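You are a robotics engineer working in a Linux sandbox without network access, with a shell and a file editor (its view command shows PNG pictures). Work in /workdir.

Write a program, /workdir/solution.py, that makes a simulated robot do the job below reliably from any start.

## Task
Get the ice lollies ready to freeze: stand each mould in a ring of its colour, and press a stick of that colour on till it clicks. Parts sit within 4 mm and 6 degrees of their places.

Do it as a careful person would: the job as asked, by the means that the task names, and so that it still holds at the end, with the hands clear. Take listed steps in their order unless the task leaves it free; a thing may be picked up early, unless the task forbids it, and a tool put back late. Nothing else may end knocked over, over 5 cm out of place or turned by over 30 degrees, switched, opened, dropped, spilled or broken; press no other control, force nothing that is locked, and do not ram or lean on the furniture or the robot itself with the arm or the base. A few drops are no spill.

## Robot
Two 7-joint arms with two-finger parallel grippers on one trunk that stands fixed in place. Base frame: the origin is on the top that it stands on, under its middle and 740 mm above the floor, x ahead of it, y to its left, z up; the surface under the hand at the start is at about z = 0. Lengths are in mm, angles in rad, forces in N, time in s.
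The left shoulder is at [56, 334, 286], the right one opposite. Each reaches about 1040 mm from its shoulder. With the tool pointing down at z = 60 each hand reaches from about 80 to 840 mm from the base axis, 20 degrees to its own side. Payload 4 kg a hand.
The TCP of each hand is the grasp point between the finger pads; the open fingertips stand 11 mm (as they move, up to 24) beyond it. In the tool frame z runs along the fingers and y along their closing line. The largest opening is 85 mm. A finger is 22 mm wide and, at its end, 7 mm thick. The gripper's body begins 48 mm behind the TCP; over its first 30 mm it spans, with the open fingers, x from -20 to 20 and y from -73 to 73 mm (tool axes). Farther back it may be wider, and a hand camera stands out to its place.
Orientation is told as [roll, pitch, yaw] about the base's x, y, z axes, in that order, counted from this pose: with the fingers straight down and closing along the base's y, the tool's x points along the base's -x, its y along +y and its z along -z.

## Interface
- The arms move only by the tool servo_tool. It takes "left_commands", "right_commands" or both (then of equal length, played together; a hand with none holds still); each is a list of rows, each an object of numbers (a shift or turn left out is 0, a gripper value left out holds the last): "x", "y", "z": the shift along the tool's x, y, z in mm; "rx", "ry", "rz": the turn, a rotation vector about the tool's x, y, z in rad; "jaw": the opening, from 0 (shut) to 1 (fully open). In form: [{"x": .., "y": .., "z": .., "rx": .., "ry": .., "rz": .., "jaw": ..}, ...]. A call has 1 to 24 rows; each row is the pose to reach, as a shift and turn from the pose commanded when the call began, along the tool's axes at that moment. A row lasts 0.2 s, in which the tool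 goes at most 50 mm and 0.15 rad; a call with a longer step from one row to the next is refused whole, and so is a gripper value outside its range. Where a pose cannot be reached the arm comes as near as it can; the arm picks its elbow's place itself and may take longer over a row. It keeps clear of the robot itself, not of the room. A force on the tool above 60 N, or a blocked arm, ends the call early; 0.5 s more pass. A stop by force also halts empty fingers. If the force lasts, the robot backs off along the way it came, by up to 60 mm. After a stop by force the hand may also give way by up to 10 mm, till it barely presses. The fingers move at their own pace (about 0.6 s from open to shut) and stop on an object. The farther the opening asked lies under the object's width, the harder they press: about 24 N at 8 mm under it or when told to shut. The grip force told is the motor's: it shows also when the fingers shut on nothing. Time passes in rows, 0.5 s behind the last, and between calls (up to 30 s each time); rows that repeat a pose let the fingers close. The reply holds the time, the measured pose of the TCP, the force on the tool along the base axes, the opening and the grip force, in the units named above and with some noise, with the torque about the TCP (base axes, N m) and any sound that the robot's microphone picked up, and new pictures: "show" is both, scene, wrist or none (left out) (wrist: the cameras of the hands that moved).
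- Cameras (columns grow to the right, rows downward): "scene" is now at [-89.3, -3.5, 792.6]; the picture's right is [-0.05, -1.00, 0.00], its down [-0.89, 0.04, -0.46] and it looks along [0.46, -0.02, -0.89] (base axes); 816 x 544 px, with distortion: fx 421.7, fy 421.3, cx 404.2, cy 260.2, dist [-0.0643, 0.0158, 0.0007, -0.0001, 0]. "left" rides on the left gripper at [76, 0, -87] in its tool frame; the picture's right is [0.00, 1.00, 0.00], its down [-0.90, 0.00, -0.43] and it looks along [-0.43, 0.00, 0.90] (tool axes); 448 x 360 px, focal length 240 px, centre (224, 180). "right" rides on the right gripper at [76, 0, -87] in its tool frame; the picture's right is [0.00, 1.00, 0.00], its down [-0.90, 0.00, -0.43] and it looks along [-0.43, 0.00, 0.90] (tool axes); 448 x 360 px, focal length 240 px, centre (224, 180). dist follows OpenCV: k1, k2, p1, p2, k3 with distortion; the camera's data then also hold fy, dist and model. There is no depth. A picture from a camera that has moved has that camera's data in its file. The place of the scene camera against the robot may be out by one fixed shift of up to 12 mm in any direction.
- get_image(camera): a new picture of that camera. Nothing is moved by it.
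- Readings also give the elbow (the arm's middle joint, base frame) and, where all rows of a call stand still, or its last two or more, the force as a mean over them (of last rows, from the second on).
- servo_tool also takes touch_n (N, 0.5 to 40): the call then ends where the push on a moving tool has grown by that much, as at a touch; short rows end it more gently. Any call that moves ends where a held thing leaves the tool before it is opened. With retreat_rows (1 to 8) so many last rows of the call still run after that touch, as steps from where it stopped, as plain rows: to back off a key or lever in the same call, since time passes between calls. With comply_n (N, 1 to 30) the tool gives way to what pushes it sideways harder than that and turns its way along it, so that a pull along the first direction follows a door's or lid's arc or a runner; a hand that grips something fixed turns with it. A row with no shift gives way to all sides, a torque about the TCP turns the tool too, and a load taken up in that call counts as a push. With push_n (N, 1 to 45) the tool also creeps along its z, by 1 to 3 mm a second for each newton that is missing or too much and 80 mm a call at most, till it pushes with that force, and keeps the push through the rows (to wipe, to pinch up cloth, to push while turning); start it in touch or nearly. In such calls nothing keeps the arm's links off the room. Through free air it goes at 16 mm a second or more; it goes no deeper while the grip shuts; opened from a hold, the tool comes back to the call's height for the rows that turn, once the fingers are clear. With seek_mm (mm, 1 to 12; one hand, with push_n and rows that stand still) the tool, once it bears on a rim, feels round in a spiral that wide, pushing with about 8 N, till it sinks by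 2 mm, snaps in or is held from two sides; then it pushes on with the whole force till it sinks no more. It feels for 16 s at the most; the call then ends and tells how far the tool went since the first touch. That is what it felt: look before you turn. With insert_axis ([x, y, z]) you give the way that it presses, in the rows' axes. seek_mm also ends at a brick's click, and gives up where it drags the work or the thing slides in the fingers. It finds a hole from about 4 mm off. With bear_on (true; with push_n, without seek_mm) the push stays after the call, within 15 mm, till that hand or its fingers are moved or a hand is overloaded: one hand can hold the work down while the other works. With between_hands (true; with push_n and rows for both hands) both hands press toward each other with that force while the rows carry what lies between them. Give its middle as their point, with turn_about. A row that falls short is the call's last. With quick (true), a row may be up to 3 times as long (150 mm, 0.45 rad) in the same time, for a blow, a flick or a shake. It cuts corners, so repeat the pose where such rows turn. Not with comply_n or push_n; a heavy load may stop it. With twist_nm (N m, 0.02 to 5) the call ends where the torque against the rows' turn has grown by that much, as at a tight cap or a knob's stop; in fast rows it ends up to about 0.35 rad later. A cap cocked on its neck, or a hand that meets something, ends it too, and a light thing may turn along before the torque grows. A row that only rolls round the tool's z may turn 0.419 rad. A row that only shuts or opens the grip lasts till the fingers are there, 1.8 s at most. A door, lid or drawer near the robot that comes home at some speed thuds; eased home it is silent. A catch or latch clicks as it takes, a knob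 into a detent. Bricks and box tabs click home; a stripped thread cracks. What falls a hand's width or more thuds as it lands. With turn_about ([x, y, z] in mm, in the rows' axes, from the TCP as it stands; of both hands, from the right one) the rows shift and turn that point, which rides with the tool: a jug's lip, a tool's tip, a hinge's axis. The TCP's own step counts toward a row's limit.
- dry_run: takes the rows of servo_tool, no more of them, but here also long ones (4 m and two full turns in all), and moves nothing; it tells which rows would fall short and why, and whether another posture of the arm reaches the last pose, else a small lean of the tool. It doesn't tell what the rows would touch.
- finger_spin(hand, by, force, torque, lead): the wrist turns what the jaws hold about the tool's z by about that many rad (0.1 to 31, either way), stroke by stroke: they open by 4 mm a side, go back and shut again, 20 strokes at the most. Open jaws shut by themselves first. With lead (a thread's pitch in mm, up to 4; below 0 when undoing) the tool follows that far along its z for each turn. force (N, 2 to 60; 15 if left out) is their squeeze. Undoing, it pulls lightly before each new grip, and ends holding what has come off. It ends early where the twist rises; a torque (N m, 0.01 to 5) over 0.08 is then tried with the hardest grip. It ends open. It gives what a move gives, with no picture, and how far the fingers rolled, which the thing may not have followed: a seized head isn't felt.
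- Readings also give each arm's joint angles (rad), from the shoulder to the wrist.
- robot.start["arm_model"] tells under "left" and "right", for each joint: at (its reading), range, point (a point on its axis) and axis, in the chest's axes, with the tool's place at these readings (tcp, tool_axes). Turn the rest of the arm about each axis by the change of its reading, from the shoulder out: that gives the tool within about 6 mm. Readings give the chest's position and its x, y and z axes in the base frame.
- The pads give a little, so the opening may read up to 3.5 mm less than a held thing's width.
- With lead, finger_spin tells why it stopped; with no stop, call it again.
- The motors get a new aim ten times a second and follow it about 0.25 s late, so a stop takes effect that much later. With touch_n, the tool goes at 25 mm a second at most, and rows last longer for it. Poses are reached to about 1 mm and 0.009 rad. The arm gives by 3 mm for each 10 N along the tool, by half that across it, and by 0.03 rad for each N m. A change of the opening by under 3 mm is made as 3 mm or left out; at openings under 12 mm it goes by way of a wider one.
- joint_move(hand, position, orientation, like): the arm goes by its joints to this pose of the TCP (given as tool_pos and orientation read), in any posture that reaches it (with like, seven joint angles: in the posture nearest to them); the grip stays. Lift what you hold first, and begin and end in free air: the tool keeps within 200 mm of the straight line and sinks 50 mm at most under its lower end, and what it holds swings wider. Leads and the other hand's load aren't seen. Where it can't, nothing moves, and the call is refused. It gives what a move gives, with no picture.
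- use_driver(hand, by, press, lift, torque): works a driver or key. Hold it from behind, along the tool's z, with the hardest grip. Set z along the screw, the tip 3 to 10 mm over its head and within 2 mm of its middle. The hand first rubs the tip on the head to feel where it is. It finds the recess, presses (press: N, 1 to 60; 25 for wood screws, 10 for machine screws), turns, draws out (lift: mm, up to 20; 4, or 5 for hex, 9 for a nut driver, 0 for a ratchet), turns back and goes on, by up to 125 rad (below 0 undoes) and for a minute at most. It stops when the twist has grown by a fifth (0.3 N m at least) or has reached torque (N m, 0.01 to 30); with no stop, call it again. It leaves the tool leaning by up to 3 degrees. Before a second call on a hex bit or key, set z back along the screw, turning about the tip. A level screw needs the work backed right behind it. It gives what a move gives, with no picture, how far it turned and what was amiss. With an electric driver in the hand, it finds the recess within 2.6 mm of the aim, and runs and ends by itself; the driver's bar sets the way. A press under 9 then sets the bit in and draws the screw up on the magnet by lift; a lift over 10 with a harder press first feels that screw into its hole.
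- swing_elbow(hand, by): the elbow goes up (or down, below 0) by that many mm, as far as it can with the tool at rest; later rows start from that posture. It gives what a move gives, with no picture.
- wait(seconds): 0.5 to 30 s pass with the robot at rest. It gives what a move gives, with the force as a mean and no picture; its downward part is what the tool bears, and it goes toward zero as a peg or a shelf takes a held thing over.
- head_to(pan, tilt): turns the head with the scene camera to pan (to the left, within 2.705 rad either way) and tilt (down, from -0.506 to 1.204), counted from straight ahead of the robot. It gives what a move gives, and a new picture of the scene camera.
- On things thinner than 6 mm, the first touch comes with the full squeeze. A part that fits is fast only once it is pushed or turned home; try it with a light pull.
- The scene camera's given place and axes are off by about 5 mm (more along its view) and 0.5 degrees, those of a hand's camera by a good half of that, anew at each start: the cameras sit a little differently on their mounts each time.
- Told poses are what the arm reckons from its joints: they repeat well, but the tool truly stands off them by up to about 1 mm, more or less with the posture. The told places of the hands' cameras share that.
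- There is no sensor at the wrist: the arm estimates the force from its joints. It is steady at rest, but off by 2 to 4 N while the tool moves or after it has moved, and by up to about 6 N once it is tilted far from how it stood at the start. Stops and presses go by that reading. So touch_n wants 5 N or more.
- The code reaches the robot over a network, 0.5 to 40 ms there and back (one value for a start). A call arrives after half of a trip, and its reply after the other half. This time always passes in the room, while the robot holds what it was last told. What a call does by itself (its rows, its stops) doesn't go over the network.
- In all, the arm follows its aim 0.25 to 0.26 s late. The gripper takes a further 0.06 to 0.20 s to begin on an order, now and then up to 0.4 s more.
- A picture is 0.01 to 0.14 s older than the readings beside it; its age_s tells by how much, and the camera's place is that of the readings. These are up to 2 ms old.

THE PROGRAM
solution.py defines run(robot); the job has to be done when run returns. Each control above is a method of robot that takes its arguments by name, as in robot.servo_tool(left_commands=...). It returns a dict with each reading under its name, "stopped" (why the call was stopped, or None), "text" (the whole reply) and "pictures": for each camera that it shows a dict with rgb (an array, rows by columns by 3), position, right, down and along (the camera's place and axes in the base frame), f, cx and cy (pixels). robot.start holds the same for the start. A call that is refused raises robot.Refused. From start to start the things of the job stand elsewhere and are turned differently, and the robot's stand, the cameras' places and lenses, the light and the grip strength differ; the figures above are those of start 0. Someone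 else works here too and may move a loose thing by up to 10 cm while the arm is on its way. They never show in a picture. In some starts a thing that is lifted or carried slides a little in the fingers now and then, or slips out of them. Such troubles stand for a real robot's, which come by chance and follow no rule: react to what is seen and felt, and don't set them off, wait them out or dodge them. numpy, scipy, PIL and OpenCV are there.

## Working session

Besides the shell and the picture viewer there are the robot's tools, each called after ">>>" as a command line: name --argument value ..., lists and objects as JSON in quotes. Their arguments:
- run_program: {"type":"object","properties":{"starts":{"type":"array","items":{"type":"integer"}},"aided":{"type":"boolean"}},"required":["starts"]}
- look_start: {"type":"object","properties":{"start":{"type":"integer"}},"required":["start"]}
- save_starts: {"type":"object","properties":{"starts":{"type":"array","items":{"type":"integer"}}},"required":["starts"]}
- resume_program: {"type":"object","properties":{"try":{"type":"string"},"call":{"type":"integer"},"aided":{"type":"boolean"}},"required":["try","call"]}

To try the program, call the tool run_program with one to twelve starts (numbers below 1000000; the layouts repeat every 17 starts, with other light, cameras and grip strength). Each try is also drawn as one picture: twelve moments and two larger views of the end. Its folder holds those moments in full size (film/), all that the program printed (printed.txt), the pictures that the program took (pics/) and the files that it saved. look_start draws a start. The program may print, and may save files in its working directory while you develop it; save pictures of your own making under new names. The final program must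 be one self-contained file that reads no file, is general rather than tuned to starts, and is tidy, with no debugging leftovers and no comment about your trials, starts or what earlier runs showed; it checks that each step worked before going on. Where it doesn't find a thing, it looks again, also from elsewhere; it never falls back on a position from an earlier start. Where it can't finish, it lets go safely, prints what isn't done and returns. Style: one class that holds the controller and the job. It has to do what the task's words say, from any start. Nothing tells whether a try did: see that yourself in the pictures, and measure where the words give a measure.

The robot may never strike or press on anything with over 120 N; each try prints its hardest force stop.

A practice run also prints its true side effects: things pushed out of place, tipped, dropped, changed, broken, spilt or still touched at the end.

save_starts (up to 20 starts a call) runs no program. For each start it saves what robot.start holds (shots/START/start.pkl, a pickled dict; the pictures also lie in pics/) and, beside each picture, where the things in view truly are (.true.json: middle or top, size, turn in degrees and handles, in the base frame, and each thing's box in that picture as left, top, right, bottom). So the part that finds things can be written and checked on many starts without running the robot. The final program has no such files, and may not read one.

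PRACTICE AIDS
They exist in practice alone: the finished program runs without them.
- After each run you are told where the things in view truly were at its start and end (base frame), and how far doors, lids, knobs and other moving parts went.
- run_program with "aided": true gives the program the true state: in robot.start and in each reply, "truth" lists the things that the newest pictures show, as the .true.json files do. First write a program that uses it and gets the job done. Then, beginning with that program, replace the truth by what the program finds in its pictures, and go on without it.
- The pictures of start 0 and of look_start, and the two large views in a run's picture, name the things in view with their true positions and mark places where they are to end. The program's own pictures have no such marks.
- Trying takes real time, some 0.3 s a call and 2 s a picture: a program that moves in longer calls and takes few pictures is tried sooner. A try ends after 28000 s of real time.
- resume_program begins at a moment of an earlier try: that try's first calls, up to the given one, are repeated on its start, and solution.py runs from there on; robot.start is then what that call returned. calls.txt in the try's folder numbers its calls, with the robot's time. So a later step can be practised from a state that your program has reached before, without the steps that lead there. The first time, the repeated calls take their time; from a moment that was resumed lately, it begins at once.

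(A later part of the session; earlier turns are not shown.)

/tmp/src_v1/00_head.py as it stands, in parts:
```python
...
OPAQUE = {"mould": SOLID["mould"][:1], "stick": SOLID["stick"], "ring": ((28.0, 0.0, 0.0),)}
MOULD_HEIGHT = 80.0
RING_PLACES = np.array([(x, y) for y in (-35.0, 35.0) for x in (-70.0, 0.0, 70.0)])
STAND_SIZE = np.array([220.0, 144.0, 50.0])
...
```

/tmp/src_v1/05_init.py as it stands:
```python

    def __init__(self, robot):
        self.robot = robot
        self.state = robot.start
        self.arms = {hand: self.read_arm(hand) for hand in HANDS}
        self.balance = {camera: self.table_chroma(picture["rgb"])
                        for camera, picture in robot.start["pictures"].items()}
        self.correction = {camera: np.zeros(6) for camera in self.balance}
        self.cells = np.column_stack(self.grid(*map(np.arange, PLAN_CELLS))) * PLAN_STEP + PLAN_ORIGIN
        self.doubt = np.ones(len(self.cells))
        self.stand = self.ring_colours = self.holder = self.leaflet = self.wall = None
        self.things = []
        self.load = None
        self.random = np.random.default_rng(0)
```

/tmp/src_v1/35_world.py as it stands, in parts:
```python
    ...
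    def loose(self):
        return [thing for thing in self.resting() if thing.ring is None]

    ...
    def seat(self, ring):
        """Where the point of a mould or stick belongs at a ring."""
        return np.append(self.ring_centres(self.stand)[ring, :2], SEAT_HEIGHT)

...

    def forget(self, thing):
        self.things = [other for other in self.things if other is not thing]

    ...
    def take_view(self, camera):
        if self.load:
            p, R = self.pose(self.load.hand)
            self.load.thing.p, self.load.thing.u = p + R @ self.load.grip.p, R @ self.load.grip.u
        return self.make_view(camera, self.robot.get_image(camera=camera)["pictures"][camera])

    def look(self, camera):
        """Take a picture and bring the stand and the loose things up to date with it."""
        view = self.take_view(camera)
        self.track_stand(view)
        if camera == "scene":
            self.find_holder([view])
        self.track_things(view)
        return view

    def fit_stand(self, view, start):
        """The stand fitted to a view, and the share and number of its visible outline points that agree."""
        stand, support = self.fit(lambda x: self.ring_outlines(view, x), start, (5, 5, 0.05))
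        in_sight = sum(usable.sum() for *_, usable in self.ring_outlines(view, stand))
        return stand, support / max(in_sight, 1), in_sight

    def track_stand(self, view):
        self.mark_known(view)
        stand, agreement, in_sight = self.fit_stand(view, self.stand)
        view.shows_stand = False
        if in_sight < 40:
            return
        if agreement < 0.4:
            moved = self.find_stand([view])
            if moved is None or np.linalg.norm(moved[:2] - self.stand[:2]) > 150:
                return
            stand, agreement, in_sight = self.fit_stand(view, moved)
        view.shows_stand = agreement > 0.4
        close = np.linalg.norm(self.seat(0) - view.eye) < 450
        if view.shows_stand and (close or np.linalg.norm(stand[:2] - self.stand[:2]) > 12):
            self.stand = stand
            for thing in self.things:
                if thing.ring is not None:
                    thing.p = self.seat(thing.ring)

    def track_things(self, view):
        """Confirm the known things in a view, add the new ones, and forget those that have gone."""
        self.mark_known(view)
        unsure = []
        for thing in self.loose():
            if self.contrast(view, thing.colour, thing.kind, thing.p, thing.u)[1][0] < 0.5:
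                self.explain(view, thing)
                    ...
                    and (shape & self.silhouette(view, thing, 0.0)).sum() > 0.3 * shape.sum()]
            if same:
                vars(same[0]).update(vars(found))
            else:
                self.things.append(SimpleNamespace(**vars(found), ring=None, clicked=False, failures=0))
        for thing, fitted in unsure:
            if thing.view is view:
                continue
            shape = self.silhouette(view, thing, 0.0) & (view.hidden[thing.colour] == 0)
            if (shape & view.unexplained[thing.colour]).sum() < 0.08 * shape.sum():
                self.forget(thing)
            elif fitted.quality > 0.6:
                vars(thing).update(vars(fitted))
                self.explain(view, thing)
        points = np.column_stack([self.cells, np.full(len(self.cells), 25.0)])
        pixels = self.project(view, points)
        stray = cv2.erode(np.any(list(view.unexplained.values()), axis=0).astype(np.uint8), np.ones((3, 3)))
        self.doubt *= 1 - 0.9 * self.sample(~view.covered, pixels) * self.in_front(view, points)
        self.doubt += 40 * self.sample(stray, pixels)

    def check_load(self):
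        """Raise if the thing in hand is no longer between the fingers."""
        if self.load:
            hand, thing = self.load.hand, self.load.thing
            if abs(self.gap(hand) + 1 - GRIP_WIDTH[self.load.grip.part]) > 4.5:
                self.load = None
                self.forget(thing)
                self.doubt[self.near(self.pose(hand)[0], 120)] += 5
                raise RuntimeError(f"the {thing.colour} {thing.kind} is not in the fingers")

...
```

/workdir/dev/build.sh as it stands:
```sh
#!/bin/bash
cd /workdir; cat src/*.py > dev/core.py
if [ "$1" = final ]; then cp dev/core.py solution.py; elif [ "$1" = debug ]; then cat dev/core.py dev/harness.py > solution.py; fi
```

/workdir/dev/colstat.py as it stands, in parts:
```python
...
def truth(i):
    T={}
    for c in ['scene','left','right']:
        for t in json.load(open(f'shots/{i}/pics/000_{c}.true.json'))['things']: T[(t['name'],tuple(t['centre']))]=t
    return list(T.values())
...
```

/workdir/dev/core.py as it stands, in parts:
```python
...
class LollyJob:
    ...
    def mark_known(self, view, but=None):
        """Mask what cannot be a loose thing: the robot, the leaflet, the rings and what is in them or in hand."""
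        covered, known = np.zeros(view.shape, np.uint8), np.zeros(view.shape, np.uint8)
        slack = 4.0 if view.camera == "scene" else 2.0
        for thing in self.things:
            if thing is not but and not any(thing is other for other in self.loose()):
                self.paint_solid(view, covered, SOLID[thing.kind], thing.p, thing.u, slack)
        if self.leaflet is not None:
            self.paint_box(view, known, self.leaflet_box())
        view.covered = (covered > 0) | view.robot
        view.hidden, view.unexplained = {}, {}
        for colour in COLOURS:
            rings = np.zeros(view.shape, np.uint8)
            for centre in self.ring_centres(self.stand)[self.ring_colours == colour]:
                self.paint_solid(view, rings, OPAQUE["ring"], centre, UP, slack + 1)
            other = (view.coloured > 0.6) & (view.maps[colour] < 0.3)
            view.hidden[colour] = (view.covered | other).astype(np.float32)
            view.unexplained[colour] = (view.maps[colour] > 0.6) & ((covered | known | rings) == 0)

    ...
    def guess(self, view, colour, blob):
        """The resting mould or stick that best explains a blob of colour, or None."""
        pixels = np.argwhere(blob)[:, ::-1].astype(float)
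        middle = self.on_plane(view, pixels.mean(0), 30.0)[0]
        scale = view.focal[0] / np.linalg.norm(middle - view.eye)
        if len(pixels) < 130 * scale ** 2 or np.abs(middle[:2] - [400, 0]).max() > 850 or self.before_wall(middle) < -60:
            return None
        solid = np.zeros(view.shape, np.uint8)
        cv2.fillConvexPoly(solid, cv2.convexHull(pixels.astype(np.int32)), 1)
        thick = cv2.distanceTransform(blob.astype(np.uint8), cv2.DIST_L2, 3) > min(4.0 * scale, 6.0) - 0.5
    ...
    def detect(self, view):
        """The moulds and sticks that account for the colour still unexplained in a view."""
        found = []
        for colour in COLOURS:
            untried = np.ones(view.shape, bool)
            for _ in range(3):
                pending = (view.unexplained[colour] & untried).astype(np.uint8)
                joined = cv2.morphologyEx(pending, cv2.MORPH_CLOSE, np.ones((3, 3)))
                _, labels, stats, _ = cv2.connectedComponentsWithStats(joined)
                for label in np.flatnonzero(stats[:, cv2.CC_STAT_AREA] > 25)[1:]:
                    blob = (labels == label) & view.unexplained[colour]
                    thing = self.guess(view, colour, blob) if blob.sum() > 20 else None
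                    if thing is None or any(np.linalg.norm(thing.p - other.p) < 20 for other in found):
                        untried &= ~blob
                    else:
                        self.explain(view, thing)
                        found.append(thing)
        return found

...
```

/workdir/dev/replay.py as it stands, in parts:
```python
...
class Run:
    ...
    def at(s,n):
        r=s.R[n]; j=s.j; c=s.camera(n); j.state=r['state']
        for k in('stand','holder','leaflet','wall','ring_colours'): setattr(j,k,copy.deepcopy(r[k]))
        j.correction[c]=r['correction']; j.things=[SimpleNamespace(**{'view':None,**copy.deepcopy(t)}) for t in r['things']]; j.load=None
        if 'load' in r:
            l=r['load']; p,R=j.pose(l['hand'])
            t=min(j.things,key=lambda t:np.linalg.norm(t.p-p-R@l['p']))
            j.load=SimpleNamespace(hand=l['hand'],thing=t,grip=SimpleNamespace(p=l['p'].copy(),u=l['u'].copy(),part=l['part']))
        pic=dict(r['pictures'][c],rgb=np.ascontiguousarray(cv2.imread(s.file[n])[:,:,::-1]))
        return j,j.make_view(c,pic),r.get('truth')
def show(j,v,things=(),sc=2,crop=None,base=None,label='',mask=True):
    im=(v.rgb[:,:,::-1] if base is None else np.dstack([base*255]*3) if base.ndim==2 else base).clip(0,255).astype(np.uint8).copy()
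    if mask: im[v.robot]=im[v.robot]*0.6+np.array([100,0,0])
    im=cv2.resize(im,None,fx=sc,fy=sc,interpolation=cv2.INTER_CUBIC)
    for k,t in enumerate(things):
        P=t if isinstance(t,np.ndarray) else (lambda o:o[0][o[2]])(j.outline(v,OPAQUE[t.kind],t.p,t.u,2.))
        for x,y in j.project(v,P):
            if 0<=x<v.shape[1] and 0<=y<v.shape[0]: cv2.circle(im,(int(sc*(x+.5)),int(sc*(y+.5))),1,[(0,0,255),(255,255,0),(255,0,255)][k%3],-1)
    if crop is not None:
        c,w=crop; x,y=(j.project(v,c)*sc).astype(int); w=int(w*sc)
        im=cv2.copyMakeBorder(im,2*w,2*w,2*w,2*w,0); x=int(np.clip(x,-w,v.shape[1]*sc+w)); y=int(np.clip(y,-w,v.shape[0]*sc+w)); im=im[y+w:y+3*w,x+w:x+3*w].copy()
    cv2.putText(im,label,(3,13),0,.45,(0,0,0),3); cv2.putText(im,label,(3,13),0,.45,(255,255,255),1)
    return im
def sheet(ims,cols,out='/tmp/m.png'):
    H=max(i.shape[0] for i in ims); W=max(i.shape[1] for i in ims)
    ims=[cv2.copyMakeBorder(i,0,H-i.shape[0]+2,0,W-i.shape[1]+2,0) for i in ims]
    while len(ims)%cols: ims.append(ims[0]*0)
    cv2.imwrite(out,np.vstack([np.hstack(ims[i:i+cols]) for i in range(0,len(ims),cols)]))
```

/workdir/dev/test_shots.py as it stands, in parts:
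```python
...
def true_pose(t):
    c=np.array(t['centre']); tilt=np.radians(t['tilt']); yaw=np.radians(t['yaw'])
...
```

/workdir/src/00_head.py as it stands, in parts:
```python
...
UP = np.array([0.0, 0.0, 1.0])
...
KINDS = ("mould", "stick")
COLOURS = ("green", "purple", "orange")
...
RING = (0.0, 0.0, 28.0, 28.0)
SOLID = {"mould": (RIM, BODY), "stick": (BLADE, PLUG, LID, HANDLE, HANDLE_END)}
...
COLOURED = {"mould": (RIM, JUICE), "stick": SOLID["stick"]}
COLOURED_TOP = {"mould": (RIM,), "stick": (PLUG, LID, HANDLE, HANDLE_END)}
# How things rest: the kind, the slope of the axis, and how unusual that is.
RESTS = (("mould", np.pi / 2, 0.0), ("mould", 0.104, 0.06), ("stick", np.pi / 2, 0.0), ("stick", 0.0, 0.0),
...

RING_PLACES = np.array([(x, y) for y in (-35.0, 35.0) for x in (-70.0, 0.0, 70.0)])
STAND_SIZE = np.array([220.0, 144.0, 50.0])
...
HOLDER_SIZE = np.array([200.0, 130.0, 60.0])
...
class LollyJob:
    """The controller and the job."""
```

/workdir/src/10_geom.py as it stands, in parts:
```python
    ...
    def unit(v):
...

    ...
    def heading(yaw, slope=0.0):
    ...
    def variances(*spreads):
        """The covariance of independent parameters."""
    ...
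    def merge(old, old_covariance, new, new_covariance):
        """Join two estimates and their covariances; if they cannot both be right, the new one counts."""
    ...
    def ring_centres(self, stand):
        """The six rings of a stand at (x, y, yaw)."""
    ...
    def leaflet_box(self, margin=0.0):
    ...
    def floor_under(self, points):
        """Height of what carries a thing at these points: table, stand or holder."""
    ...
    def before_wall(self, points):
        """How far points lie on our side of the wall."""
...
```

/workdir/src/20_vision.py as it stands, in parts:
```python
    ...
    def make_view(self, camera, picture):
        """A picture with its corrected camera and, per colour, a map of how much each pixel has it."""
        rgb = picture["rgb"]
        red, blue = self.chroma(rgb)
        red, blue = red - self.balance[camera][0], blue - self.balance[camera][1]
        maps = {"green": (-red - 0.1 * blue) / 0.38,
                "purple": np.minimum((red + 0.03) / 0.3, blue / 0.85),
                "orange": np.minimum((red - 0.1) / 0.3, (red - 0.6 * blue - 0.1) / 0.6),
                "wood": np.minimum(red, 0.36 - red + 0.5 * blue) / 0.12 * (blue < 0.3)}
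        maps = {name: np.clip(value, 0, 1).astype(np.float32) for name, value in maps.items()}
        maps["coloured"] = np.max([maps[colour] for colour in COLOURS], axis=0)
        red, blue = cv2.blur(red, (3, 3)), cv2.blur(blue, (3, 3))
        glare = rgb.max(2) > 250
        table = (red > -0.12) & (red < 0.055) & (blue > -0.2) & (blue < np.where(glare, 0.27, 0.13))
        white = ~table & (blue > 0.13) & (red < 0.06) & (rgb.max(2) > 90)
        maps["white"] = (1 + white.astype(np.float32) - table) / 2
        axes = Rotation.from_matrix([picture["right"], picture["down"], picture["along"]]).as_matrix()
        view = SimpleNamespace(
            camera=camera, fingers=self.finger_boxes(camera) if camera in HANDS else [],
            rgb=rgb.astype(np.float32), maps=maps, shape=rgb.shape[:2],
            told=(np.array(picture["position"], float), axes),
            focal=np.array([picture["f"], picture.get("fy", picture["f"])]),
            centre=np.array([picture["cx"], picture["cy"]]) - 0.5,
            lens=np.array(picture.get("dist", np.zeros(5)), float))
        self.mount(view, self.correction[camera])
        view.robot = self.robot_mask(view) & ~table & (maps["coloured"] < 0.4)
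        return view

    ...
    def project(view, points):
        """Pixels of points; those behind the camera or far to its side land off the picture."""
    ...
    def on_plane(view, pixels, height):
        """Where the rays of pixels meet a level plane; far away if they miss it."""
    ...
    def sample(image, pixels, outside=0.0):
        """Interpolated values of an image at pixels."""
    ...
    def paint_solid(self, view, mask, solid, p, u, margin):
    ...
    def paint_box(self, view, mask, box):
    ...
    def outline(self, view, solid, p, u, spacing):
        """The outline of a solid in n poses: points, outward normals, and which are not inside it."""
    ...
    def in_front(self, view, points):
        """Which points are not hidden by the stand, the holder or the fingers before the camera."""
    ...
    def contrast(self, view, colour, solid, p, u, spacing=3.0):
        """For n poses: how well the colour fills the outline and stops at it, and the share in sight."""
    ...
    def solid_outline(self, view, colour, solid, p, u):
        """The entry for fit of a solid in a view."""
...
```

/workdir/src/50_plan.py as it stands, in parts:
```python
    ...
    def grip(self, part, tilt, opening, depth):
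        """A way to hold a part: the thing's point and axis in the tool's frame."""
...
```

```bash
cd /workdir; python3 - <<'E'
s=open('src/00_head.py').read()
a=s.index('# How things rest'); b=s.index('RING_PLACES')
s=s[:a]+'''# How things rest: kind, slope of the axis, height of the point over the table, over the stand and over
# the holder, and how unusual that is. A lying stick rests on its lid's edge, and on neither end or on one.
RESTS = (("mould", np.pi / 2, (80.0, 85.0, 140.0), 0.0),
         ("stick", 0.0, (23.0, 73.0, 83.0), 0.0),
         ("stick", np.pi / 2, (None, 64.0, 68.0), 0.0),
         ("stick", 0.32, (22.0, 72.0, 82.0), 0.04),
         ("stick", -0.48, (22.5, 72.5, 82.5), 0.04),
         ("mould", 0.104, (20.2, 70.2, 80.2), 0.06),
         ("stick", -np.pi / 2, (37.0, None, 97.0), 0.08))

'''+s[b:]
s=s.replace("MOULD_HEIGHT = 80.0\n","")
open('src/00_head.py','w').write(s)
E
cat > src/30_things.py <<'E'

    # ------------------------------------------------------------------ moulds and sticks

    def mark_known(self, view, but=()):
        """Mask what cannot be a loose thing: the robot, the leaflet, the rings and what is in them or in hand."""
        masks = {name: np.zeros(view.shape, np.uint8) for name in (*COLOURS, "leaflet")}
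        slack = 4.0 if view.camera == "scene" else 2.0
        for thing in self.things:
            if not any(thing is other for other in (*self.loose(), *but)):
                self.paint_solid(view, masks[thing.colour], SOLID[thing.kind], thing.p, thing.u, slack)
        view.covered = np.any(list(masks.values()), axis=0) | view.robot
        if self.leaflet is not None:
            self.paint_box(view, masks["leaflet"], self.leaflet_box())
        for centre, colour in zip(self.ring_centres(self.stand), self.ring_colours):
            self.paint_solid(view, masks[colour], (RING,), centre, UP, slack)
        view.hidden, view.backdrop, view.unexplained = {}, {}, {}
        for colour in COLOURS:
            shows, known = view.maps[colour], masks[colour] > 0
            view.hidden[colour] = ((view.covered | (view.maps["coloured"] > 0.6)) & (shows < 0.3)).astype(np.float32)
            view.backdrop[colour] = (known | (masks["leaflet"] * shows > 0.3)).astype(np.float32)
            view.unexplained[colour] = (shows > 0.55) & ~known & ~view.covered & (masks["leaflet"] == 0)

    @staticmethod
    def coloured_parts(kind, u):
        return (COLOURED_TOP if u[2] > 0.95 else COLOURED)[kind]

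    def freedom(self, u, leaning):
        """How far a resting thing's point and axis may be from a guess, as a covariance."""
        if leaning:
            return self.variances([8.0] * 3, [0.25] * 3)
        swing = np.append(np.zeros(3), 0.2 * np.cross(UP, u))
        return self.variances(8.0, 8.0, 0.3, [0.004] * 3) + np.outer(swing, swing)

    def fit_solid(self, view, colour, solid, p, u, covariance, reach):
        """The point, axis, covariance, quality and share in sight of a solid that is fitted to a view."""
        pose, covariance, support = self.fit(lambda x: [self.solid_outline(view, colour, solid, x[:3], x[3:])],
                                             np.append(p, u), covariance, reach)
        p, u = pose[:3], self.unit(pose[3:])
        step, sight = self.contrast(view, colour, solid, p, u)
        return SimpleNamespace(p=p, u=u, covariance=covariance, quality=(support + step[0]) / 2, sight=sight[0],
                               view=view, grain=1 / self.scale(view, p))

    def refit(self, view, thing, reach=8.0):
        """A copy of a resting thing, fitted to a view."""
        fitted = self.fit_solid(view, thing.colour, self.coloured_parts(thing.kind, thing.u), thing.p, thing.u,
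                                self.freedom(thing.u, thing.leaning), reach)
        return SimpleNamespace(**vars(fitted), kind=thing.kind, colour=thing.colour, leaning=thing.leaning)

    def update(self, thing, fitted):
        """Join what was known of a thing with a new fit of it."""
        old = thing.covariance + self.variances([0.4] * 3, [0.004] * 3)
        pose, covariance = self.merge(np.append(thing.p, thing.u), old, np.append(fitted.p, fitted.u), fitted.covariance)
        vars(thing).update(vars(fitted), p=pose[:3], u=self.unit(pose[3:]), covariance=covariance,
                           grain=min(thing.grain, fitted.grain))

    def silhouette(self, view, thing, margin):
        mask = np.zeros(view.shape, np.uint8)
        self.paint_solid(view, mask, SOLID[thing.kind], thing.p, thing.u, margin)
        return mask > 0

    def merit(self, view, thing, blob):
        """How good an account a fitted thing gives of a blob of colour."""
        return thing.quality * min(thing.sight / 0.7, 1) + 0.3 * self.silhouette(view, thing, 2.0)[blob].mean()

    def guess(self, view, colour, blob):
        """The resting mould or stick that best explains a blob of colour, or None."""
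        pixels = np.argwhere(blob)[:, ::-1].astype(float)
        middle = self.on_plane(view, pixels.mean(0), 30.0)[0]
        scale = self.scale(view, middle)
        if len(pixels) < 130 * scale ** 2 or np.abs(middle[:2] - [400, 0]).max() > 850 or self.before_wall(middle) < -60:
            return None
        hull = cv2.fillConvexPoly(np.zeros(view.shape, np.uint8), cv2.convexHull(pixels.astype(np.int32)), 1)
        thick = cv2.distanceTransform(blob.astype(np.uint8), cv2.DIST_L2, 3) > min(3.5 * scale, 6.0) - 0.5
        seeds = {"mould": np.argwhere(hull)[:, ::-1], "stick": np.argwhere(thick if thick.any() else blob)[:, ::-1]}
        guesses = []
        for kind, slope, heights, unusual in RESTS:
            axes = self.heading(np.arange(40 if abs(slope) < 1.5 else 1) * np.pi / 20, slope)
            spacing = max(3.5 if len(axes) > 1 else 2.0, np.sqrt(len(seeds[kind]) * len(axes) / 4000) / scale)
            for floor, height in zip((0.0, STAND_SIZE[2], HOLDER_SIZE[2]), heights):
                places = self.on_plane(view, seeds[kind].astype(float), height or 0.0)
                places = places[np.unique(np.round(places[:, :2] / spacing), axis=0, return_index=True)[1]]
                places = places[self.floor_under(places) == floor]
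                if height is None or not len(places):
                    continue
                p, u = np.repeat(places, len(axes), 0), np.tile(axes, (len(places), 1))
                step, sight = self.contrast(view, colour, self.coloured_parts(kind, u[0]), p, u, 6.0)
                best = (step * np.minimum(sight / 0.6, 1)).argmax()
                if step[best] > 0.25:
                    rough = SimpleNamespace(kind=kind, colour=colour, p=p[best], u=u[best], leaning=False)
                    thing = self.refit(view, rough, 6.0)
                    guesses.append((self.merit(view, thing, blob) - unusual * (0.5 + thing.grain), thing))
            if max((merit for merit, _ in guesses), default=0) > 1.15:
                break
        guesses.sort(key=lambda guess: -guess[0])
        if guesses and guesses[0][1].quality < 0.8 and scale > 0.7:
            for _, rough in guesses[:3]:
                thing = self.refit(view, SimpleNamespace(**{**vars(rough), "leaning": True}))
                guesses.append((self.merit(view, thing, blob) - 0.15, thing))
        best = max(guesses, key=lambda guess: guess[0], default=(0, None))[1]
        return best if best and best.quality > 0.55 and best.sight > 0.45 else None

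    def explain(self, view, thing):
        view.unexplained[thing.colour] &= ~self.silhouette(view, thing, 3.0)

    def detect(self, view):
        """The moulds and sticks that account for the colour still unexplained in a view."""
        found = []
        for colour in COLOURS:
            untried = np.ones(view.shape, bool)
            for _ in range(3):
                pending = (view.unexplained[colour] & untried).astype(np.uint8)
                joined = cv2.morphologyEx(pending, cv2.MORPH_CLOSE, np.ones((3, 3)))
                _, labels, stats, _ = cv2.connectedComponentsWithStats(joined)
                for label in np.flatnonzero(stats[:, cv2.CC_STAT_AREA] > 25)[1:]:
                    blob = (labels == label) & view.unexplained[colour]
                    thing = self.guess(view, colour, blob) if blob.sum() > 20 else None
                    if thing is None or any(np.linalg.norm(thing.p - other.p) < 20 for other in found):
                        untried &= ~blob
                    else:
                        self.explain(view, thing)
                        found.append(thing)
        return found
E
python3 - <<'E'
s=open('/workdir/src/35_world.py').read()
a=s.index('    def look(self'); b=s.index('    def check_load')
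s=s[:a]+'''    def look(self, camera):
        """Take a picture and bring the furniture and the loose things up to date with it."""
        view = self.take_view(camera)
        self.mark_known(view)
        self.stand = self.track_piece(view, "stand", self.stand, self.stand_outline, self.find_stand)
        self.holder = self.track_piece(view, "holder", self.holder, self.holder_outline, self.find_holder)
        for thing in self.things:
            if thing.ring is not None and np.linalg.norm(thing.p - self.seat(thing.ring)) > 6:
                thing.p = self.seat(thing.ring)
        self.track_things(view)
        return view

    def track_piece(self, view, name, place, outline, find):
        """The place of the stand or the holder, brought up to date with a view."""
        def in_view(place):
            return outline(view, place)[4].sum() > 35

        def fit(start):
            return self.fit(lambda x: [outline(view, x)], start, self.variances(8.0, 8.0, 0.08), 12.0)

        if place is not None:
            if not in_view(place):
                return place
            fitted, covariance, support = fit(place)
            if support > 0.5:
                old = self.covariances[name] + self.variances(0.3, 0.3, 0.002)
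                place, self.covariances[name] = self.merge(place, old, fitted, covariance)
                return place
        start = find(view)
        if start is not None and in_view(start):
            fitted, covariance, support = fit(start)
            if support > 0.6 or place is None:
                place, self.covariances[name] = fitted, covariance
        return place

    def track_things(self, view):
        """Confirm the known things in a view, add the new ones, and forget those that have gone."""
        self.mark_known(view)
        unsure = []
        for thing in self.loose():
            if self.contrast(view, thing.colour, self.coloured_parts(thing.kind, thing.u), thing.p, thing.u)[1] > 0.5:
                fitted = self.refit(view, thing)
                if fitted.quality < 0.8 or fitted.grain < 0.5 * thing.grain:
                    unsure.append((thing, fitted))
                    continue
                self.update(thing, fitted)
            self.explain(view, thing)
        for found in self.detect(view):
            shape = self.silhouette(view, found, 0.0)
            same = [(thing, fitted) for thing, fitted in unsure if thing.colour == found.colour
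                    and thing.view is not view and self.silhouette(view, thing, 0.0)[shape].mean() > 0.3]
            if not same:
                self.add(found)
            elif found.quality > same[0][1].quality + (0.2 if same[0][0].grain < 0.7 * found.grain else 0.03):
                vars(same[0][0]).update(vars(found))
            else:
                self.update(*same[0])
        for thing, fitted in unsure:
            shape = self.silhouette(view, thing, 0.0) & (view.hidden[thing.colour] + view.backdrop[thing.colour] == 0)
            if thing.view is view:
                continue
            if fitted.quality > 0.55:
                self.update(thing, fitted)
                self.explain(view, thing)
            elif (shape & view.unexplained[thing.colour]).sum() < 0.08 * shape.sum():
                self.forget(thing)
        points = np.column_stack([self.cells, np.full(len(self.cells), 25.0)])
        pixels = self.project(view, points)
        stray = cv2.erode(np.any(list(view.unexplained.values()), axis=0).astype(np.uint8), np.ones((3, 3)))
        self.doubt *= 1 - 0.9 * self.sample(~view.covered, pixels) * self.in_front(view, points)
        self.doubt += 40 * self.sample(stray, pixels)

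'''+s[b:]
s=s.replace('''    def forget(self''','''    def add(self, found, ring=None):
        self.things.append(SimpleNamespace(**vars(found), ring=ring, clicked=False, failures=0))

    def forget(self''')
open('/workdir/src/35_world.py','w').write(s)
s=open('/workdir/src/05_init.py').read()
s=s.replace("        self.things = []\n","        self.covariances = {}\n        self.things = []\n")
open('/workdir/src/05_init.py','w').write(s)
s=open('/workdir/dev/replay.py').read()
s=s.replace("OPAQUE[t.kind]","j.coloured_parts(t.kind,t.u)").replace("SimpleNamespace(**{'view':None,","SimpleNamespace(**{'view':None,'leaning':False,'covariance':np.diag([4,4,.1,.001,.001,.001]),")
s=s.replace("        j.correction[c]=r['correction'];","        j.covariances=copy.deepcopy(r.get('covariances',{'stand':np.diag([1,1,1e-4]),'holder':np.diag([100,100,.01])}))\n        j.correction[c]=r['correction'];")
open('/workdir/dev/replay.py','w').write(s)
E
dev/build.sh
cat > dev/bench_detect.py <<'E'
"""Fresh detection on logged views, against truth."""
import sys; sys.path.insert(0,'dev')
from replay import *; import time
def match(f,T):
    c=f.p-f.u*(40 if f.kind=='mould' else 11.5)
    C=[(np.linalg.norm(c-t['centre']),k) for k,t in enumerate(T) if t['name']==f.colour+' lolly '+f.kind]
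    if not C: return 999,0,-1
    d,k=min(C); return d,np.degrees(np.arccos(np.clip(f.u[2],-1,1)))-T[k]['tilt'],k
if __name__=='__main__':
  step=int(sys.argv[1]); S=[]; bad=[]
  for d in sys.argv[2:]:
    r=Run(d)
    for n in r.views[7::step]:
        j,v,T=r.at(n)
        for t in T:
            if t['name']=='stick holder': j.holder=np.array([*t['centre'][:2],np.radians(t['yaw'])])
        if j.load: p,R=j.pose(j.load.hand); j.load.thing.p=p+R@j.load.grip.p; j.load.thing.u=R@j.load.grip.u
        t0=time.time(); j.mark_known(v); F=j.detect(v); dt=time.time()-t0; hit=set()
        for f in F:
            e,a,k=match(f,T); hit.add(k); S.append((v.camera=='scene',f.kind=='mould',f.grain,f.quality,f.sight,e,a,f.leaning))
            if e>3+3*f.grain or abs(a)>4:
                print(d,n,v.camera,'BAD',f.colour,f.kind,f.p.round(),f.u.round(2),'q%.2f s%.2f g%.1f'%(f.quality,f.sight,f.grain),'lean'*f.leaning,'err %.1f %.0f'%(e,a))
                bad.append(show(j,v,[f],min(f.grain*2.2,6),(f.p,110/min(f.grain*2.2,6)),label='%s %d %s %.0f'%(d[-1],n,f.kind,e)))
        for k,t in enumerate(T):
            if t['name'][-5:] in KINDS and k not in hit and t['foot_top_z'][0]<2:
                p,u=true_pose(t); s=j.contrast(v,t['name'].split()[0],j.coloured_parts(t['name'][-5:],u),p,u)
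                if s[1][0]>0.7:
                    g=1/j.scale(v,p); print(d,n,v.camera,'MISS',t['name'],t['centre'],'step %.2f sight %.2f g%.1f'%(s[0][0],s[1][0],g))
                    bad.append(show(j,v,[SimpleNamespace(kind=t['name'][-5:],p=p,u=u)],min(g*2.2,6),(p,110/min(g*2.2,6)),label='%s %d MISS'%(d[-1],n)))
        if dt>10: print(d,n,'slow',dt)
  S=np.array(S,float); np.set_printoptions(precision=2,suppress=True)
  for name,m in (('scene',S[:,0]==1),('wrist far',(S[:,0]==0)&(S[:,2]>1)),('wrist near',(S[:,0]==0)&(S[:,2]<=1))):
    for kind in(0,1):
        X=S[m&(S[:,1]==kind)]
        if len(X): print(name,KINDS[1-kind],len(X),'q',np.percentile(X[:,3],[5,25,50,75]),'err',np.percentile(X[:,5],[50,90,100]),'lean',X[:,7].sum())
  if bad: sheet(bad[:40],8)
E
time python3 dev/bench_detect.py 9 009_start1 009_start2
```

```text
009_start1 17 scene BAD green mould [ 224. -351.  140.] [ 0. -0.  1.] q0.90 s1.00 g1.9  err 668.8 0
009_start1 17 scene BAD green mould [ 238. -432.   80.] [-0. -0.  1.] q0.86 s1.00 g2.1  err 747.0 0
009_start1 17 scene MISS green lolly stick [270.0, -475.0, 18.0] step 0.15 sight 0.89 g2.3
009_start1 110 right BAD green stick [101. 501.  22.] [ 0.57 -0.76  0.31] q0.66 s0.81 g3.3  err 909.0 72
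009_start1 279 right BAD green stick [ 603. -347.   23.] [-0.68 -0.74  0.  ] q0.83 s1.00 g1.0  err 2.7 5
009_start2 117 right BAD green stick [ 454. -244.   22.] [ 0.46 -0.76 -0.46] q0.74 s0.74 g2.3  err 27.0 27
009_start2 452 scene BAD green stick [ 368. -463.   23.] [-0.68  0.74 -0.  ] q0.64 s0.92 g2.9  err 201.4 -28
009_start2 479 left BAD orange stick [447. 344.  22.] [ 0.32  0.83 -0.45] q0.93 s1.00 g1.6  err 26.7 46
009_start2 512 scene BAD green stick [ 234. -388.   23.] [-0.56  0.83  0.  ] q0.75 s1.00 g2.6  err 6.0 -28
009_start2 568 scene BAD green stick [ 234. -388.   23.] [-0.56  0.83  0.  ] q0.75 s1.00 g2.6  err 5.8 -28
009_start2 596 scene BAD green stick [ 234. -388.   23.] [-0.56  0.83 -0.  ] q0.76 s1.00 g2.6  err 5.7 -28
scene stick 32 q [0.75 0.89 0.92 0.92] err [  1.51   5.41 201.37] lean 0.0
scene mould 17 q [0.86 0.9  0.91 0.92] err [  1.09 268.43 747.04] lean 0.0
wrist far stick 27 q [0.75 0.87 0.91 0.93] err [  1.51  12.25 909.02] lean 0.0
wrist far mould 4 q [0.87 0.91 0.92 0.93] err [2.92 3.1  3.15] lean 0.0
wrist near stick 6 q [0.84 0.89 0.9  0.93] err [1.81 2.27 2.66] lean 0.0
wrist near mould 2 q [0.9 0.9 0.9 0.9] err [1.14 1.28 1.32] lean 0.0
real	0m36.300s
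user	0m35.655s
sys	0m1.308s
```

View /tmp/m.png

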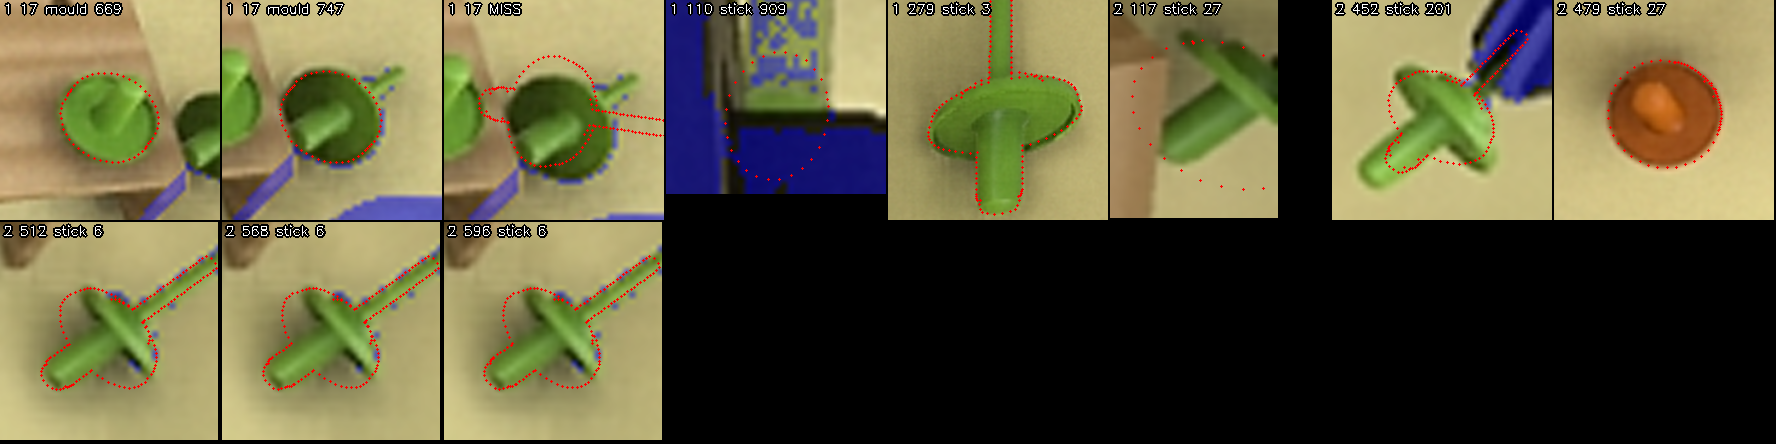

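```bash
cd /workdir; cat > /tmp/a.py <<'E'
import sys; sys.path.insert(0,'dev')
from replay import *
import collections
C=collections.Counter(); F=collections.defaultdict(list)
for d in ['008_start0','009_start1','009_start2','009_start3','009_start4']:
    r=Run(d); seen=set()
    for n in r.views:
        for t in r.R[n].get('truth') or []:
            if t['name'].endswith('stick') and t['foot_top_z'][0]<2:
                key=(t['name'],tuple(t['centre']),t['tilt'])
                if key not in seen:
                    seen.add(key); C[t['tilt']]+=1
                    if t['tilt'] not in (90,) and not 70<t['tilt']<74 and not 116<t['tilt']<119: print(d,n,key)
print(sorted(C.items()))
for i in range(0,77):
    s=pickle.load(open(f'shots/{i}/start.pkl','rb')); j=LollyJob(SimpleNamespace(start=s))
    from colstat import truth
    for c in('scene','left'):
        v=j.make_view(c,s['pictures'][c])
        for t in truth(i):
            if t['name'].endswith('mould'):
                p,u=true_pose(t); col=t['name'].split()[0]
                P=p+np.linspace(-70,-20,8)[:,None]*u; px=j.project(v,P)
                if j.sample(v.robot,px,1).max()==0: F[c,col].append(np.median(j.sample(v.maps[col],px)))
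for k in F: print(k,len(F[k]),np.percentile(F[k],[2,10,50,90]).round(2))
E
python3 /tmp/a.py
```

```text
Traceback (most recent call last):
  File "/tmp/a.py", line 6, in <module>
    r=Run(d); seen=set()
  File "/workdir/dev/replay.py", line 9, in __init__
    for c in s.start['pictures']: s.start['pictures'][c]['rgb']=cv2.imread(f'{d}/pics/000_{c}.png')[:,:,::-1]
             ~~~~~~~^^^^^^^^^^^^
KeyError: 'pictures'
```

```bash
cd /workdir; sed -i "s/\['008_start0',/[/" /tmp/a.py; python3 /tmp/a.py
```

```text
009_start1 225 ('purple lolly stick', (142.0, -123.0, 21.0), 76)
009_start1 276 ('green lolly stick', (609.0, -340.0, 22.0), 85)
009_start2 246 ('orange lolly stick', (504.0, -351.0, 22.0), 89)
009_start2 357 ('green lolly stick', (243.0, -393.0, 27.0), 111)
009_start3 592 ('purple lolly stick', (501.0, -206.0, 49.0), 180)
[(71, 6), (76, 1), (85, 1), (89, 1), (90, 32), (111, 1), (118, 10), (180, 1)]
('scene', 'green') 150 [0.05 0.17 0.38 0.74]
('scene', 'purple') 141 [0.07 0.21 0.48 1.  ]
('scene', 'orange') 147 [0.01 0.09 0.39 0.91]
('left', 'green') 85 [0.34 0.39 0.7  0.88]
('left', 'purple') 86 [0.39 0.47 1.   1.  ]
('left', 'orange') 77 [0.26 0.37 0.86 1.  ]
```

```bash
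cd /workdir; cat > dev/ed.py <<'E'
def sub(path, old, new, count=1):
    path='/workdir/'+path; s=open(path).read(); assert old in s, (path, old); open(path,'w').write(s.replace(old,new,count))
def between(path, a, b, new):
    path='/workdir/'+path; s=open(path).read(); i=s.index(a); k=s.index(b,i) if b else len(s); open(path,'w').write(s[:i]+new+s[k:])
E
python3 - <<'E'
import sys; sys.path.insert(0,'/workdir/dev')
from ed import *
between('src/00_head.py','# How things rest','RING_PLACES','''# How things rest: kind, slope of the axis, height of the point over the table, over the stand and over
# the holder, and how unusual that is. A lying stick rests on its lid's edge, and on neither end or on one.
RESTS = (("stick", np.pi / 2, (None, 64.0, 68.0), -0.06),
         ("mould", np.pi / 2, (80.0, 85.0, 140.0), 0.0),
         ("stick", 0.0, (23.0, 73.0, 83.0), 0.0),
         ("stick", 0.32, (22.0, 72.0, 82.0), 0.04),
         ("stick", -0.48, (22.5, 72.5, 82.5), 0.04),
         ("mould", 0.104, (20.2, 70.2, 80.2), 0.06),
         ("stick", -np.pi / 2, (37.0, None, 97.0), 0.08))

''')
between('src/30_things.py','        swing = np.append','    def fit_solid','''        level = np.cross(UP, u)
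        swing, rock = np.append(np.zeros(3), 0.2 * level), np.append(np.zeros(3), 0.03 * np.cross(u, level))
        return self.variances(8.0, 8.0, 0.3, [0.004] * 3) + np.outer(swing, swing) + np.outer(rock, rock)

''')
between('src/30_things.py','        return thing.quality * min(thing.sight','    def guess','''        shape = self.silhouette(view, thing, 0.0) & (view.hidden[thing.colour] == 0)
        filled = np.minimum(view.maps[thing.colour][shape] / 0.25, 1).sum() / (shape.sum() + 1)
        covered = self.silhouette(view, thing, 2.0)[blob].mean()
        return thing.quality * min(thing.sight / 0.7, 1) + 0.3 * covered + 0.25 * filled

''')
sub('src/30_things.py','''            axes = self.heading(np.arange(40''','''            if not self.at_large(kind, colour):
                continue
            axes = self.heading(np.arange(40''')
sub('src/30_things.py','unusual * (0.5 + thing.grain), thing))','unusual - 0.06 * (floor > 0), thing))')
sub('src/30_things.py','''            if max((merit for merit, _ in guesses), default=0) > 1.15:
                break
''','')
sub('src/35_world.py','''    def add(self''','''    def at_large(self, kind, colour):
        """Whether a thing of a kind and colour can still be lying about."""
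        placed = [thing for thing in self.things if not any(thing is other for other in self.loose())]
        return sum(thing.kind == kind and thing.colour == colour for thing in placed) < 2

    def add(self''')
E
dev/build.sh; (time python3 dev/bench_detect.py 4 009_start1 009_start2 > /tmp/o1.txt; cp /tmp/m.png /tmp/m1.png) 2>&1 | grep real;  cat /tmp/o1.txt; python3 dev/bench_detect.py 4 009_start3 009_start4
```

```text
real	2m42.090s
009_start1 70 left BAD green stick [181. 457.  22.] [ 0.31 -0.9   0.31] q0.71 s0.81 g2.2  err 855.6 72
009_start1 173 right BAD purple stick [ 424. -227.   23.] [-0.64  0.63 -0.44] q0.90 s0.89 g0.7  err 24.4 26
009_start1 173 right BAD orange stick [ 458. -337.   22.] [ 0.93 -0.17  0.32] q0.61 s0.49 g0.3  err 19.4 -19
009_start1 173 right BAD orange stick [-508.  206.   22.] [ 0.91 -0.28  0.3 ] q0.56 s0.71 g4.8  err 659.8 -17
009_start1 263 right BAD orange stick [ 459. -344.   25.] [ 0.6   0.7  -0.38] q0.62 s0.63 g1.4 lean err 24.1 23
009_start1 263 right BAD orange stick [  55. -142.   23.] [-0.59  0.66 -0.46] q0.67 s0.82 g2.2  err 31.4 27
009_start1 339 scene BAD orange stick [  76. -180.   23.] [ 0.8   0.59 -0.  ] q0.76 s0.83 g1.9  err 157.9 -1
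009_start2 119 right BAD orange stick [203. -98.  22.] [-0.5  -0.72 -0.48] q0.83 s0.47 g2.0  err 10.2 28
009_start2 182 left BAD orange stick [ 360. -466.   23.] [ 0.46 -0.76 -0.46] q0.78 s0.76 g1.5  err 8.9 27
009_start2 196 scene BAD purple stick [294. -21.  23.] [ 1.   -0.01 -0.01] q0.69 s1.00 g2.4  err 167.8 1
009_start2 219 scene BAD green stick [ 600. -294.   23.] [-0.29 -0.84 -0.47] q0.71 s0.69 g3.1  err 204.7 28
009_start2 236 scene BAD orange stick [ 459. -576.   23.] [-0.99  0.15  0.01] q0.71 s0.75 g3.1  err 219.4 -1
009_start2 362 left BAD orange stick [ 284. -767.   22.] [-0.08  0.95  0.31] q0.56 s1.00 g2.3  err 734.8 -18
009_start2 452 scene BAD green stick [ 370. -466.   23.] [-0.52  0.73 -0.45] q0.76 s0.80 g2.9  err 198.9 -1
009_start2 456 scene BAD green stick [ 370. -466.   23.] [-0.53  0.72 -0.45] q0.77 s0.80 g2.9  err 199.1 -1
009_start2 476 left BAD orange stick [447. 343.  22.] [ 0.17  0.87 -0.47] q0.93 s1.00 g1.8  err 27.7 47
scene stick 110 q [0.78 0.89 0.91 0.93] err [  1.07   1.78 219.36] lean 0.0
scene mould 28 q [0.87 0.91 0.92 0.93] err [1.08 1.47 1.58] lean 0.0
wrist far stick 27 q [0.58 0.84 0.9  0.92] err [  1.66 282.76 855.65] lean 1.0
wrist far mould 9 q [0.76 0.89 0.9  0.91] err [2.54 3.54 3.89] lean 0.0
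wrist near stick 17 q [0.83 0.9  0.94 0.94] err [ 1.28  9.1  24.42] lean 0.0
wrist near mould 9 q [0.85 0.9  0.92 0.93] err [1.43 2.8  3.44] lean 0.0
009_start3 17 scene BAD purple mould [ 253. -213.   80.] [0. 0. 1.] q0.90 s1.00 g2.3  err 511.2 0
009_start3 17 scene BAD orange mould [ 251. -150.   80.] [0. 0. 1.] q0.87 s1.00 g2.3  err 302.4 0
009_start3 45 left BAD purple stick [331. 330.  22.] [ 0.82 -0.49  0.29] q0.55 s0.64 g1.4  err 530.9 -17
009_start3 239 right BAD orange stick [ 58. 821.  22.] [-0.65  0.61 -0.46] q0.61 s0.74 g2.7  err 532.0 27
009_start3 255 scene BAD purple stick [ 697. -178.   22.] [-0.88 -0.34  0.32] q0.75 s0.55 g3.2  err 236.1 -20
009_start3 279 right BAD orange stick [ 271. -686.   23.] [-0.56 -0.69 -0.46] q0.71 s0.84 g2.3  err 528.2 117
009_start3 288 scene BAD green stick [336. 145.  73.] [ 0.87  0.19 -0.46] q0.67 s0.91 g2.4  err 124.4 107
009_start3 288 scene BAD purple stick [ 449. -172.   23.] [-0.31  0.95 -0.04] q0.89 s1.00 g2.7  err 4.9 -26
009_start3 366 scene BAD purple stick [ 449. -172.   23.] [-0.31  0.95 -0.04] q0.89 s1.00 g2.7  err 4.9 -26
009_start3 415 left BAD purple stick [ 451. -258.   23.] [-0.2   0.98 -0.02] q0.62 s1.00 g2.3  err 23.8 -27
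009_start3 456 right BAD orange stick [ 285. -635.   22.] [0.26 0.91 0.32] q0.65 s0.90 g3.1  err 628.5 72
009_start3 498 right BAD orange stick [ 628. -668.   22.] [-0.49  0.82  0.31] q0.56 s0.77 g2.7  err 755.0 72
009_start3 602 scene BAD purple stick [ 511. -209.   22.] [-0.9   0.33  0.28] q0.90 s1.00 g2.9  err 37.0 -106
009_start3 606 scene BAD purple stick [ 511. -209.   22.] [-0.9   0.32  0.28] q0.90 s1.00 g2.9  err 37.3 -106
009_start3 610 scene BAD purple stick [ 511. -209.   22.] [-0.9   0.32  0.28] q0.90 s1.00 g2.9  err 37.0 -107
009_start3 621 scene BAD purple stick [ 511. -209.   22.] [-0.9   0.33  0.28] q0.89 s1.00 g2.9  err 37.3 -106
009_start3 627 scene BAD purple stick [ 512. -209.   22.] [-0.9   0.33  0.28] q0.90 s1.00 g2.9  err 37.5 -106
009_start3 633 scene BAD purple stick [ 511. -209.   22.] [-0.9   0.33  0.28] q0.90 s1.00 g2.9  err 37.0 -107
009_start3 639 scene BAD purple stick [ 511. -209.   22.] [-0.9   0.33  0.28] q0.90 s1.00 g2.9  err 37.3 -106
009_start3 645 scene BAD purple stick [ 511. -209.   22.] [-0.9   0.32  0.28] q0.90 s1.00 g2.9  err 37.3 -106
009_start3 651 scene BAD purple stick [ 511. -209.   22.] [-0.9   0.33  0.28] q0.90 s1.00 g2.9  err 37.3 -106
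009_start3 657 scene BAD purple stick [ 512. -209.   22.] [-0.9   0.33  0.28] q0.90 s1.00 g2.9  err 37.5 -106
009_start3 663 scene BAD purple stick [ 511. -209.   22.] [-0.9   0.32  0.29] q0.90 s1.00 g2.9  err 37.0 -107
009_start3 669 scene BAD purple stick [ 511. -209.   22.] [-0.9   0.33  0.28] q0.90 s1.00 g2.9  err 37.3 -106
009_start3 675 scene BAD purple stick [ 511. -209.   22.] [-0.9   0.33  0.28] q0.90 s1.00 g2.9  err 37.3 -106
009_start3 681 scene BAD purple stick [ 511. -209.   22.] [-0.9   0.32  0.28] q0.90 s1.00 g2.9  err 37.3 -107
009_start4 18 scene BAD purple mould [ 302. -171.   80.] [0. 0. 1.] q0.90 s1.00 g2.0  err 466.1 0
009_start4 121 right BAD purple stick [ 328. -172.   83.] [-0.06 -0.89 -0.46] q0.64 s0.46 g1.7  err 40.7 117
009_start4 136 left BAD orange stick [163.  50.  22.] [0.55 0.77 0.32] q0.67 s0.76 g2.2  err 13.4 -18
009_start4 181 right BAD orange stick [83. 66. 23.] [ 0.6  -0.8  -0.01] q0.73 s0.83 g2.7  err 75.9 1
009_start4 271 left BAD orange stick [121.  28.  22.] [0.53 0.78 0.33] q0.90 s0.76 g2.6  err 36.9 -19
009_start4 279 left BAD green stick [ 133. -246.   22.] [0.54 0.77 0.34] q0.63 s0.82 g3.6  err 35.1 -20
009_start4 338 scene BAD orange stick [187.  43.  23.] [-0.95 -0.32  0.04] q0.72 s0.81 g1.9  err 160.2 -2
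009_start4 422 right BAD orange stick [444. 196.  57.] [-0.73 -0.63  0.27] q0.84 s0.47 g1.2 lean err 36.9 -44
009_start4 448 left BAD green stick [  92. -228.   22.] [0.26 0.92 0.31] q0.83 s0.79 g3.8  err 35.6 -18
009_start4 448 left BAD orange stick [-237. -136.   23.] [ 0.65  0.6  -0.46] q0.61 s0.55 g4.3  err 782.1 -0
009_start4 582 left BAD purple stick [494. 412.  22.] [-0.23 -0.91  0.34] q0.74 s0.61 g2.0  err 23.7 -20
scene stick 108 q [0.86 0.9  0.91 0.92] err [  2.01  37.28 236.08] lean 0.0
scene mould 27 q [0.88 0.9  0.9  0.92] err [  1.42 122.41 511.24] lean 0.0
wrist far stick 60 q [0.61 0.83 0.88 0.92] err [  2.06 121.1  782.07] lean 1.0
wrist far mould 8 q [0.79 0.81 0.88 0.91] err [1.74 3.39 3.59] lean 0.0
wrist near stick 22 q [0.85 0.9  0.92 0.93] err [1.39 2.08 2.9 ] lean 0.0
wrist near mould 8 q [0.89 0.91 0.92 0.93] err [1.68 2.85 3.69] lean 0.0
```

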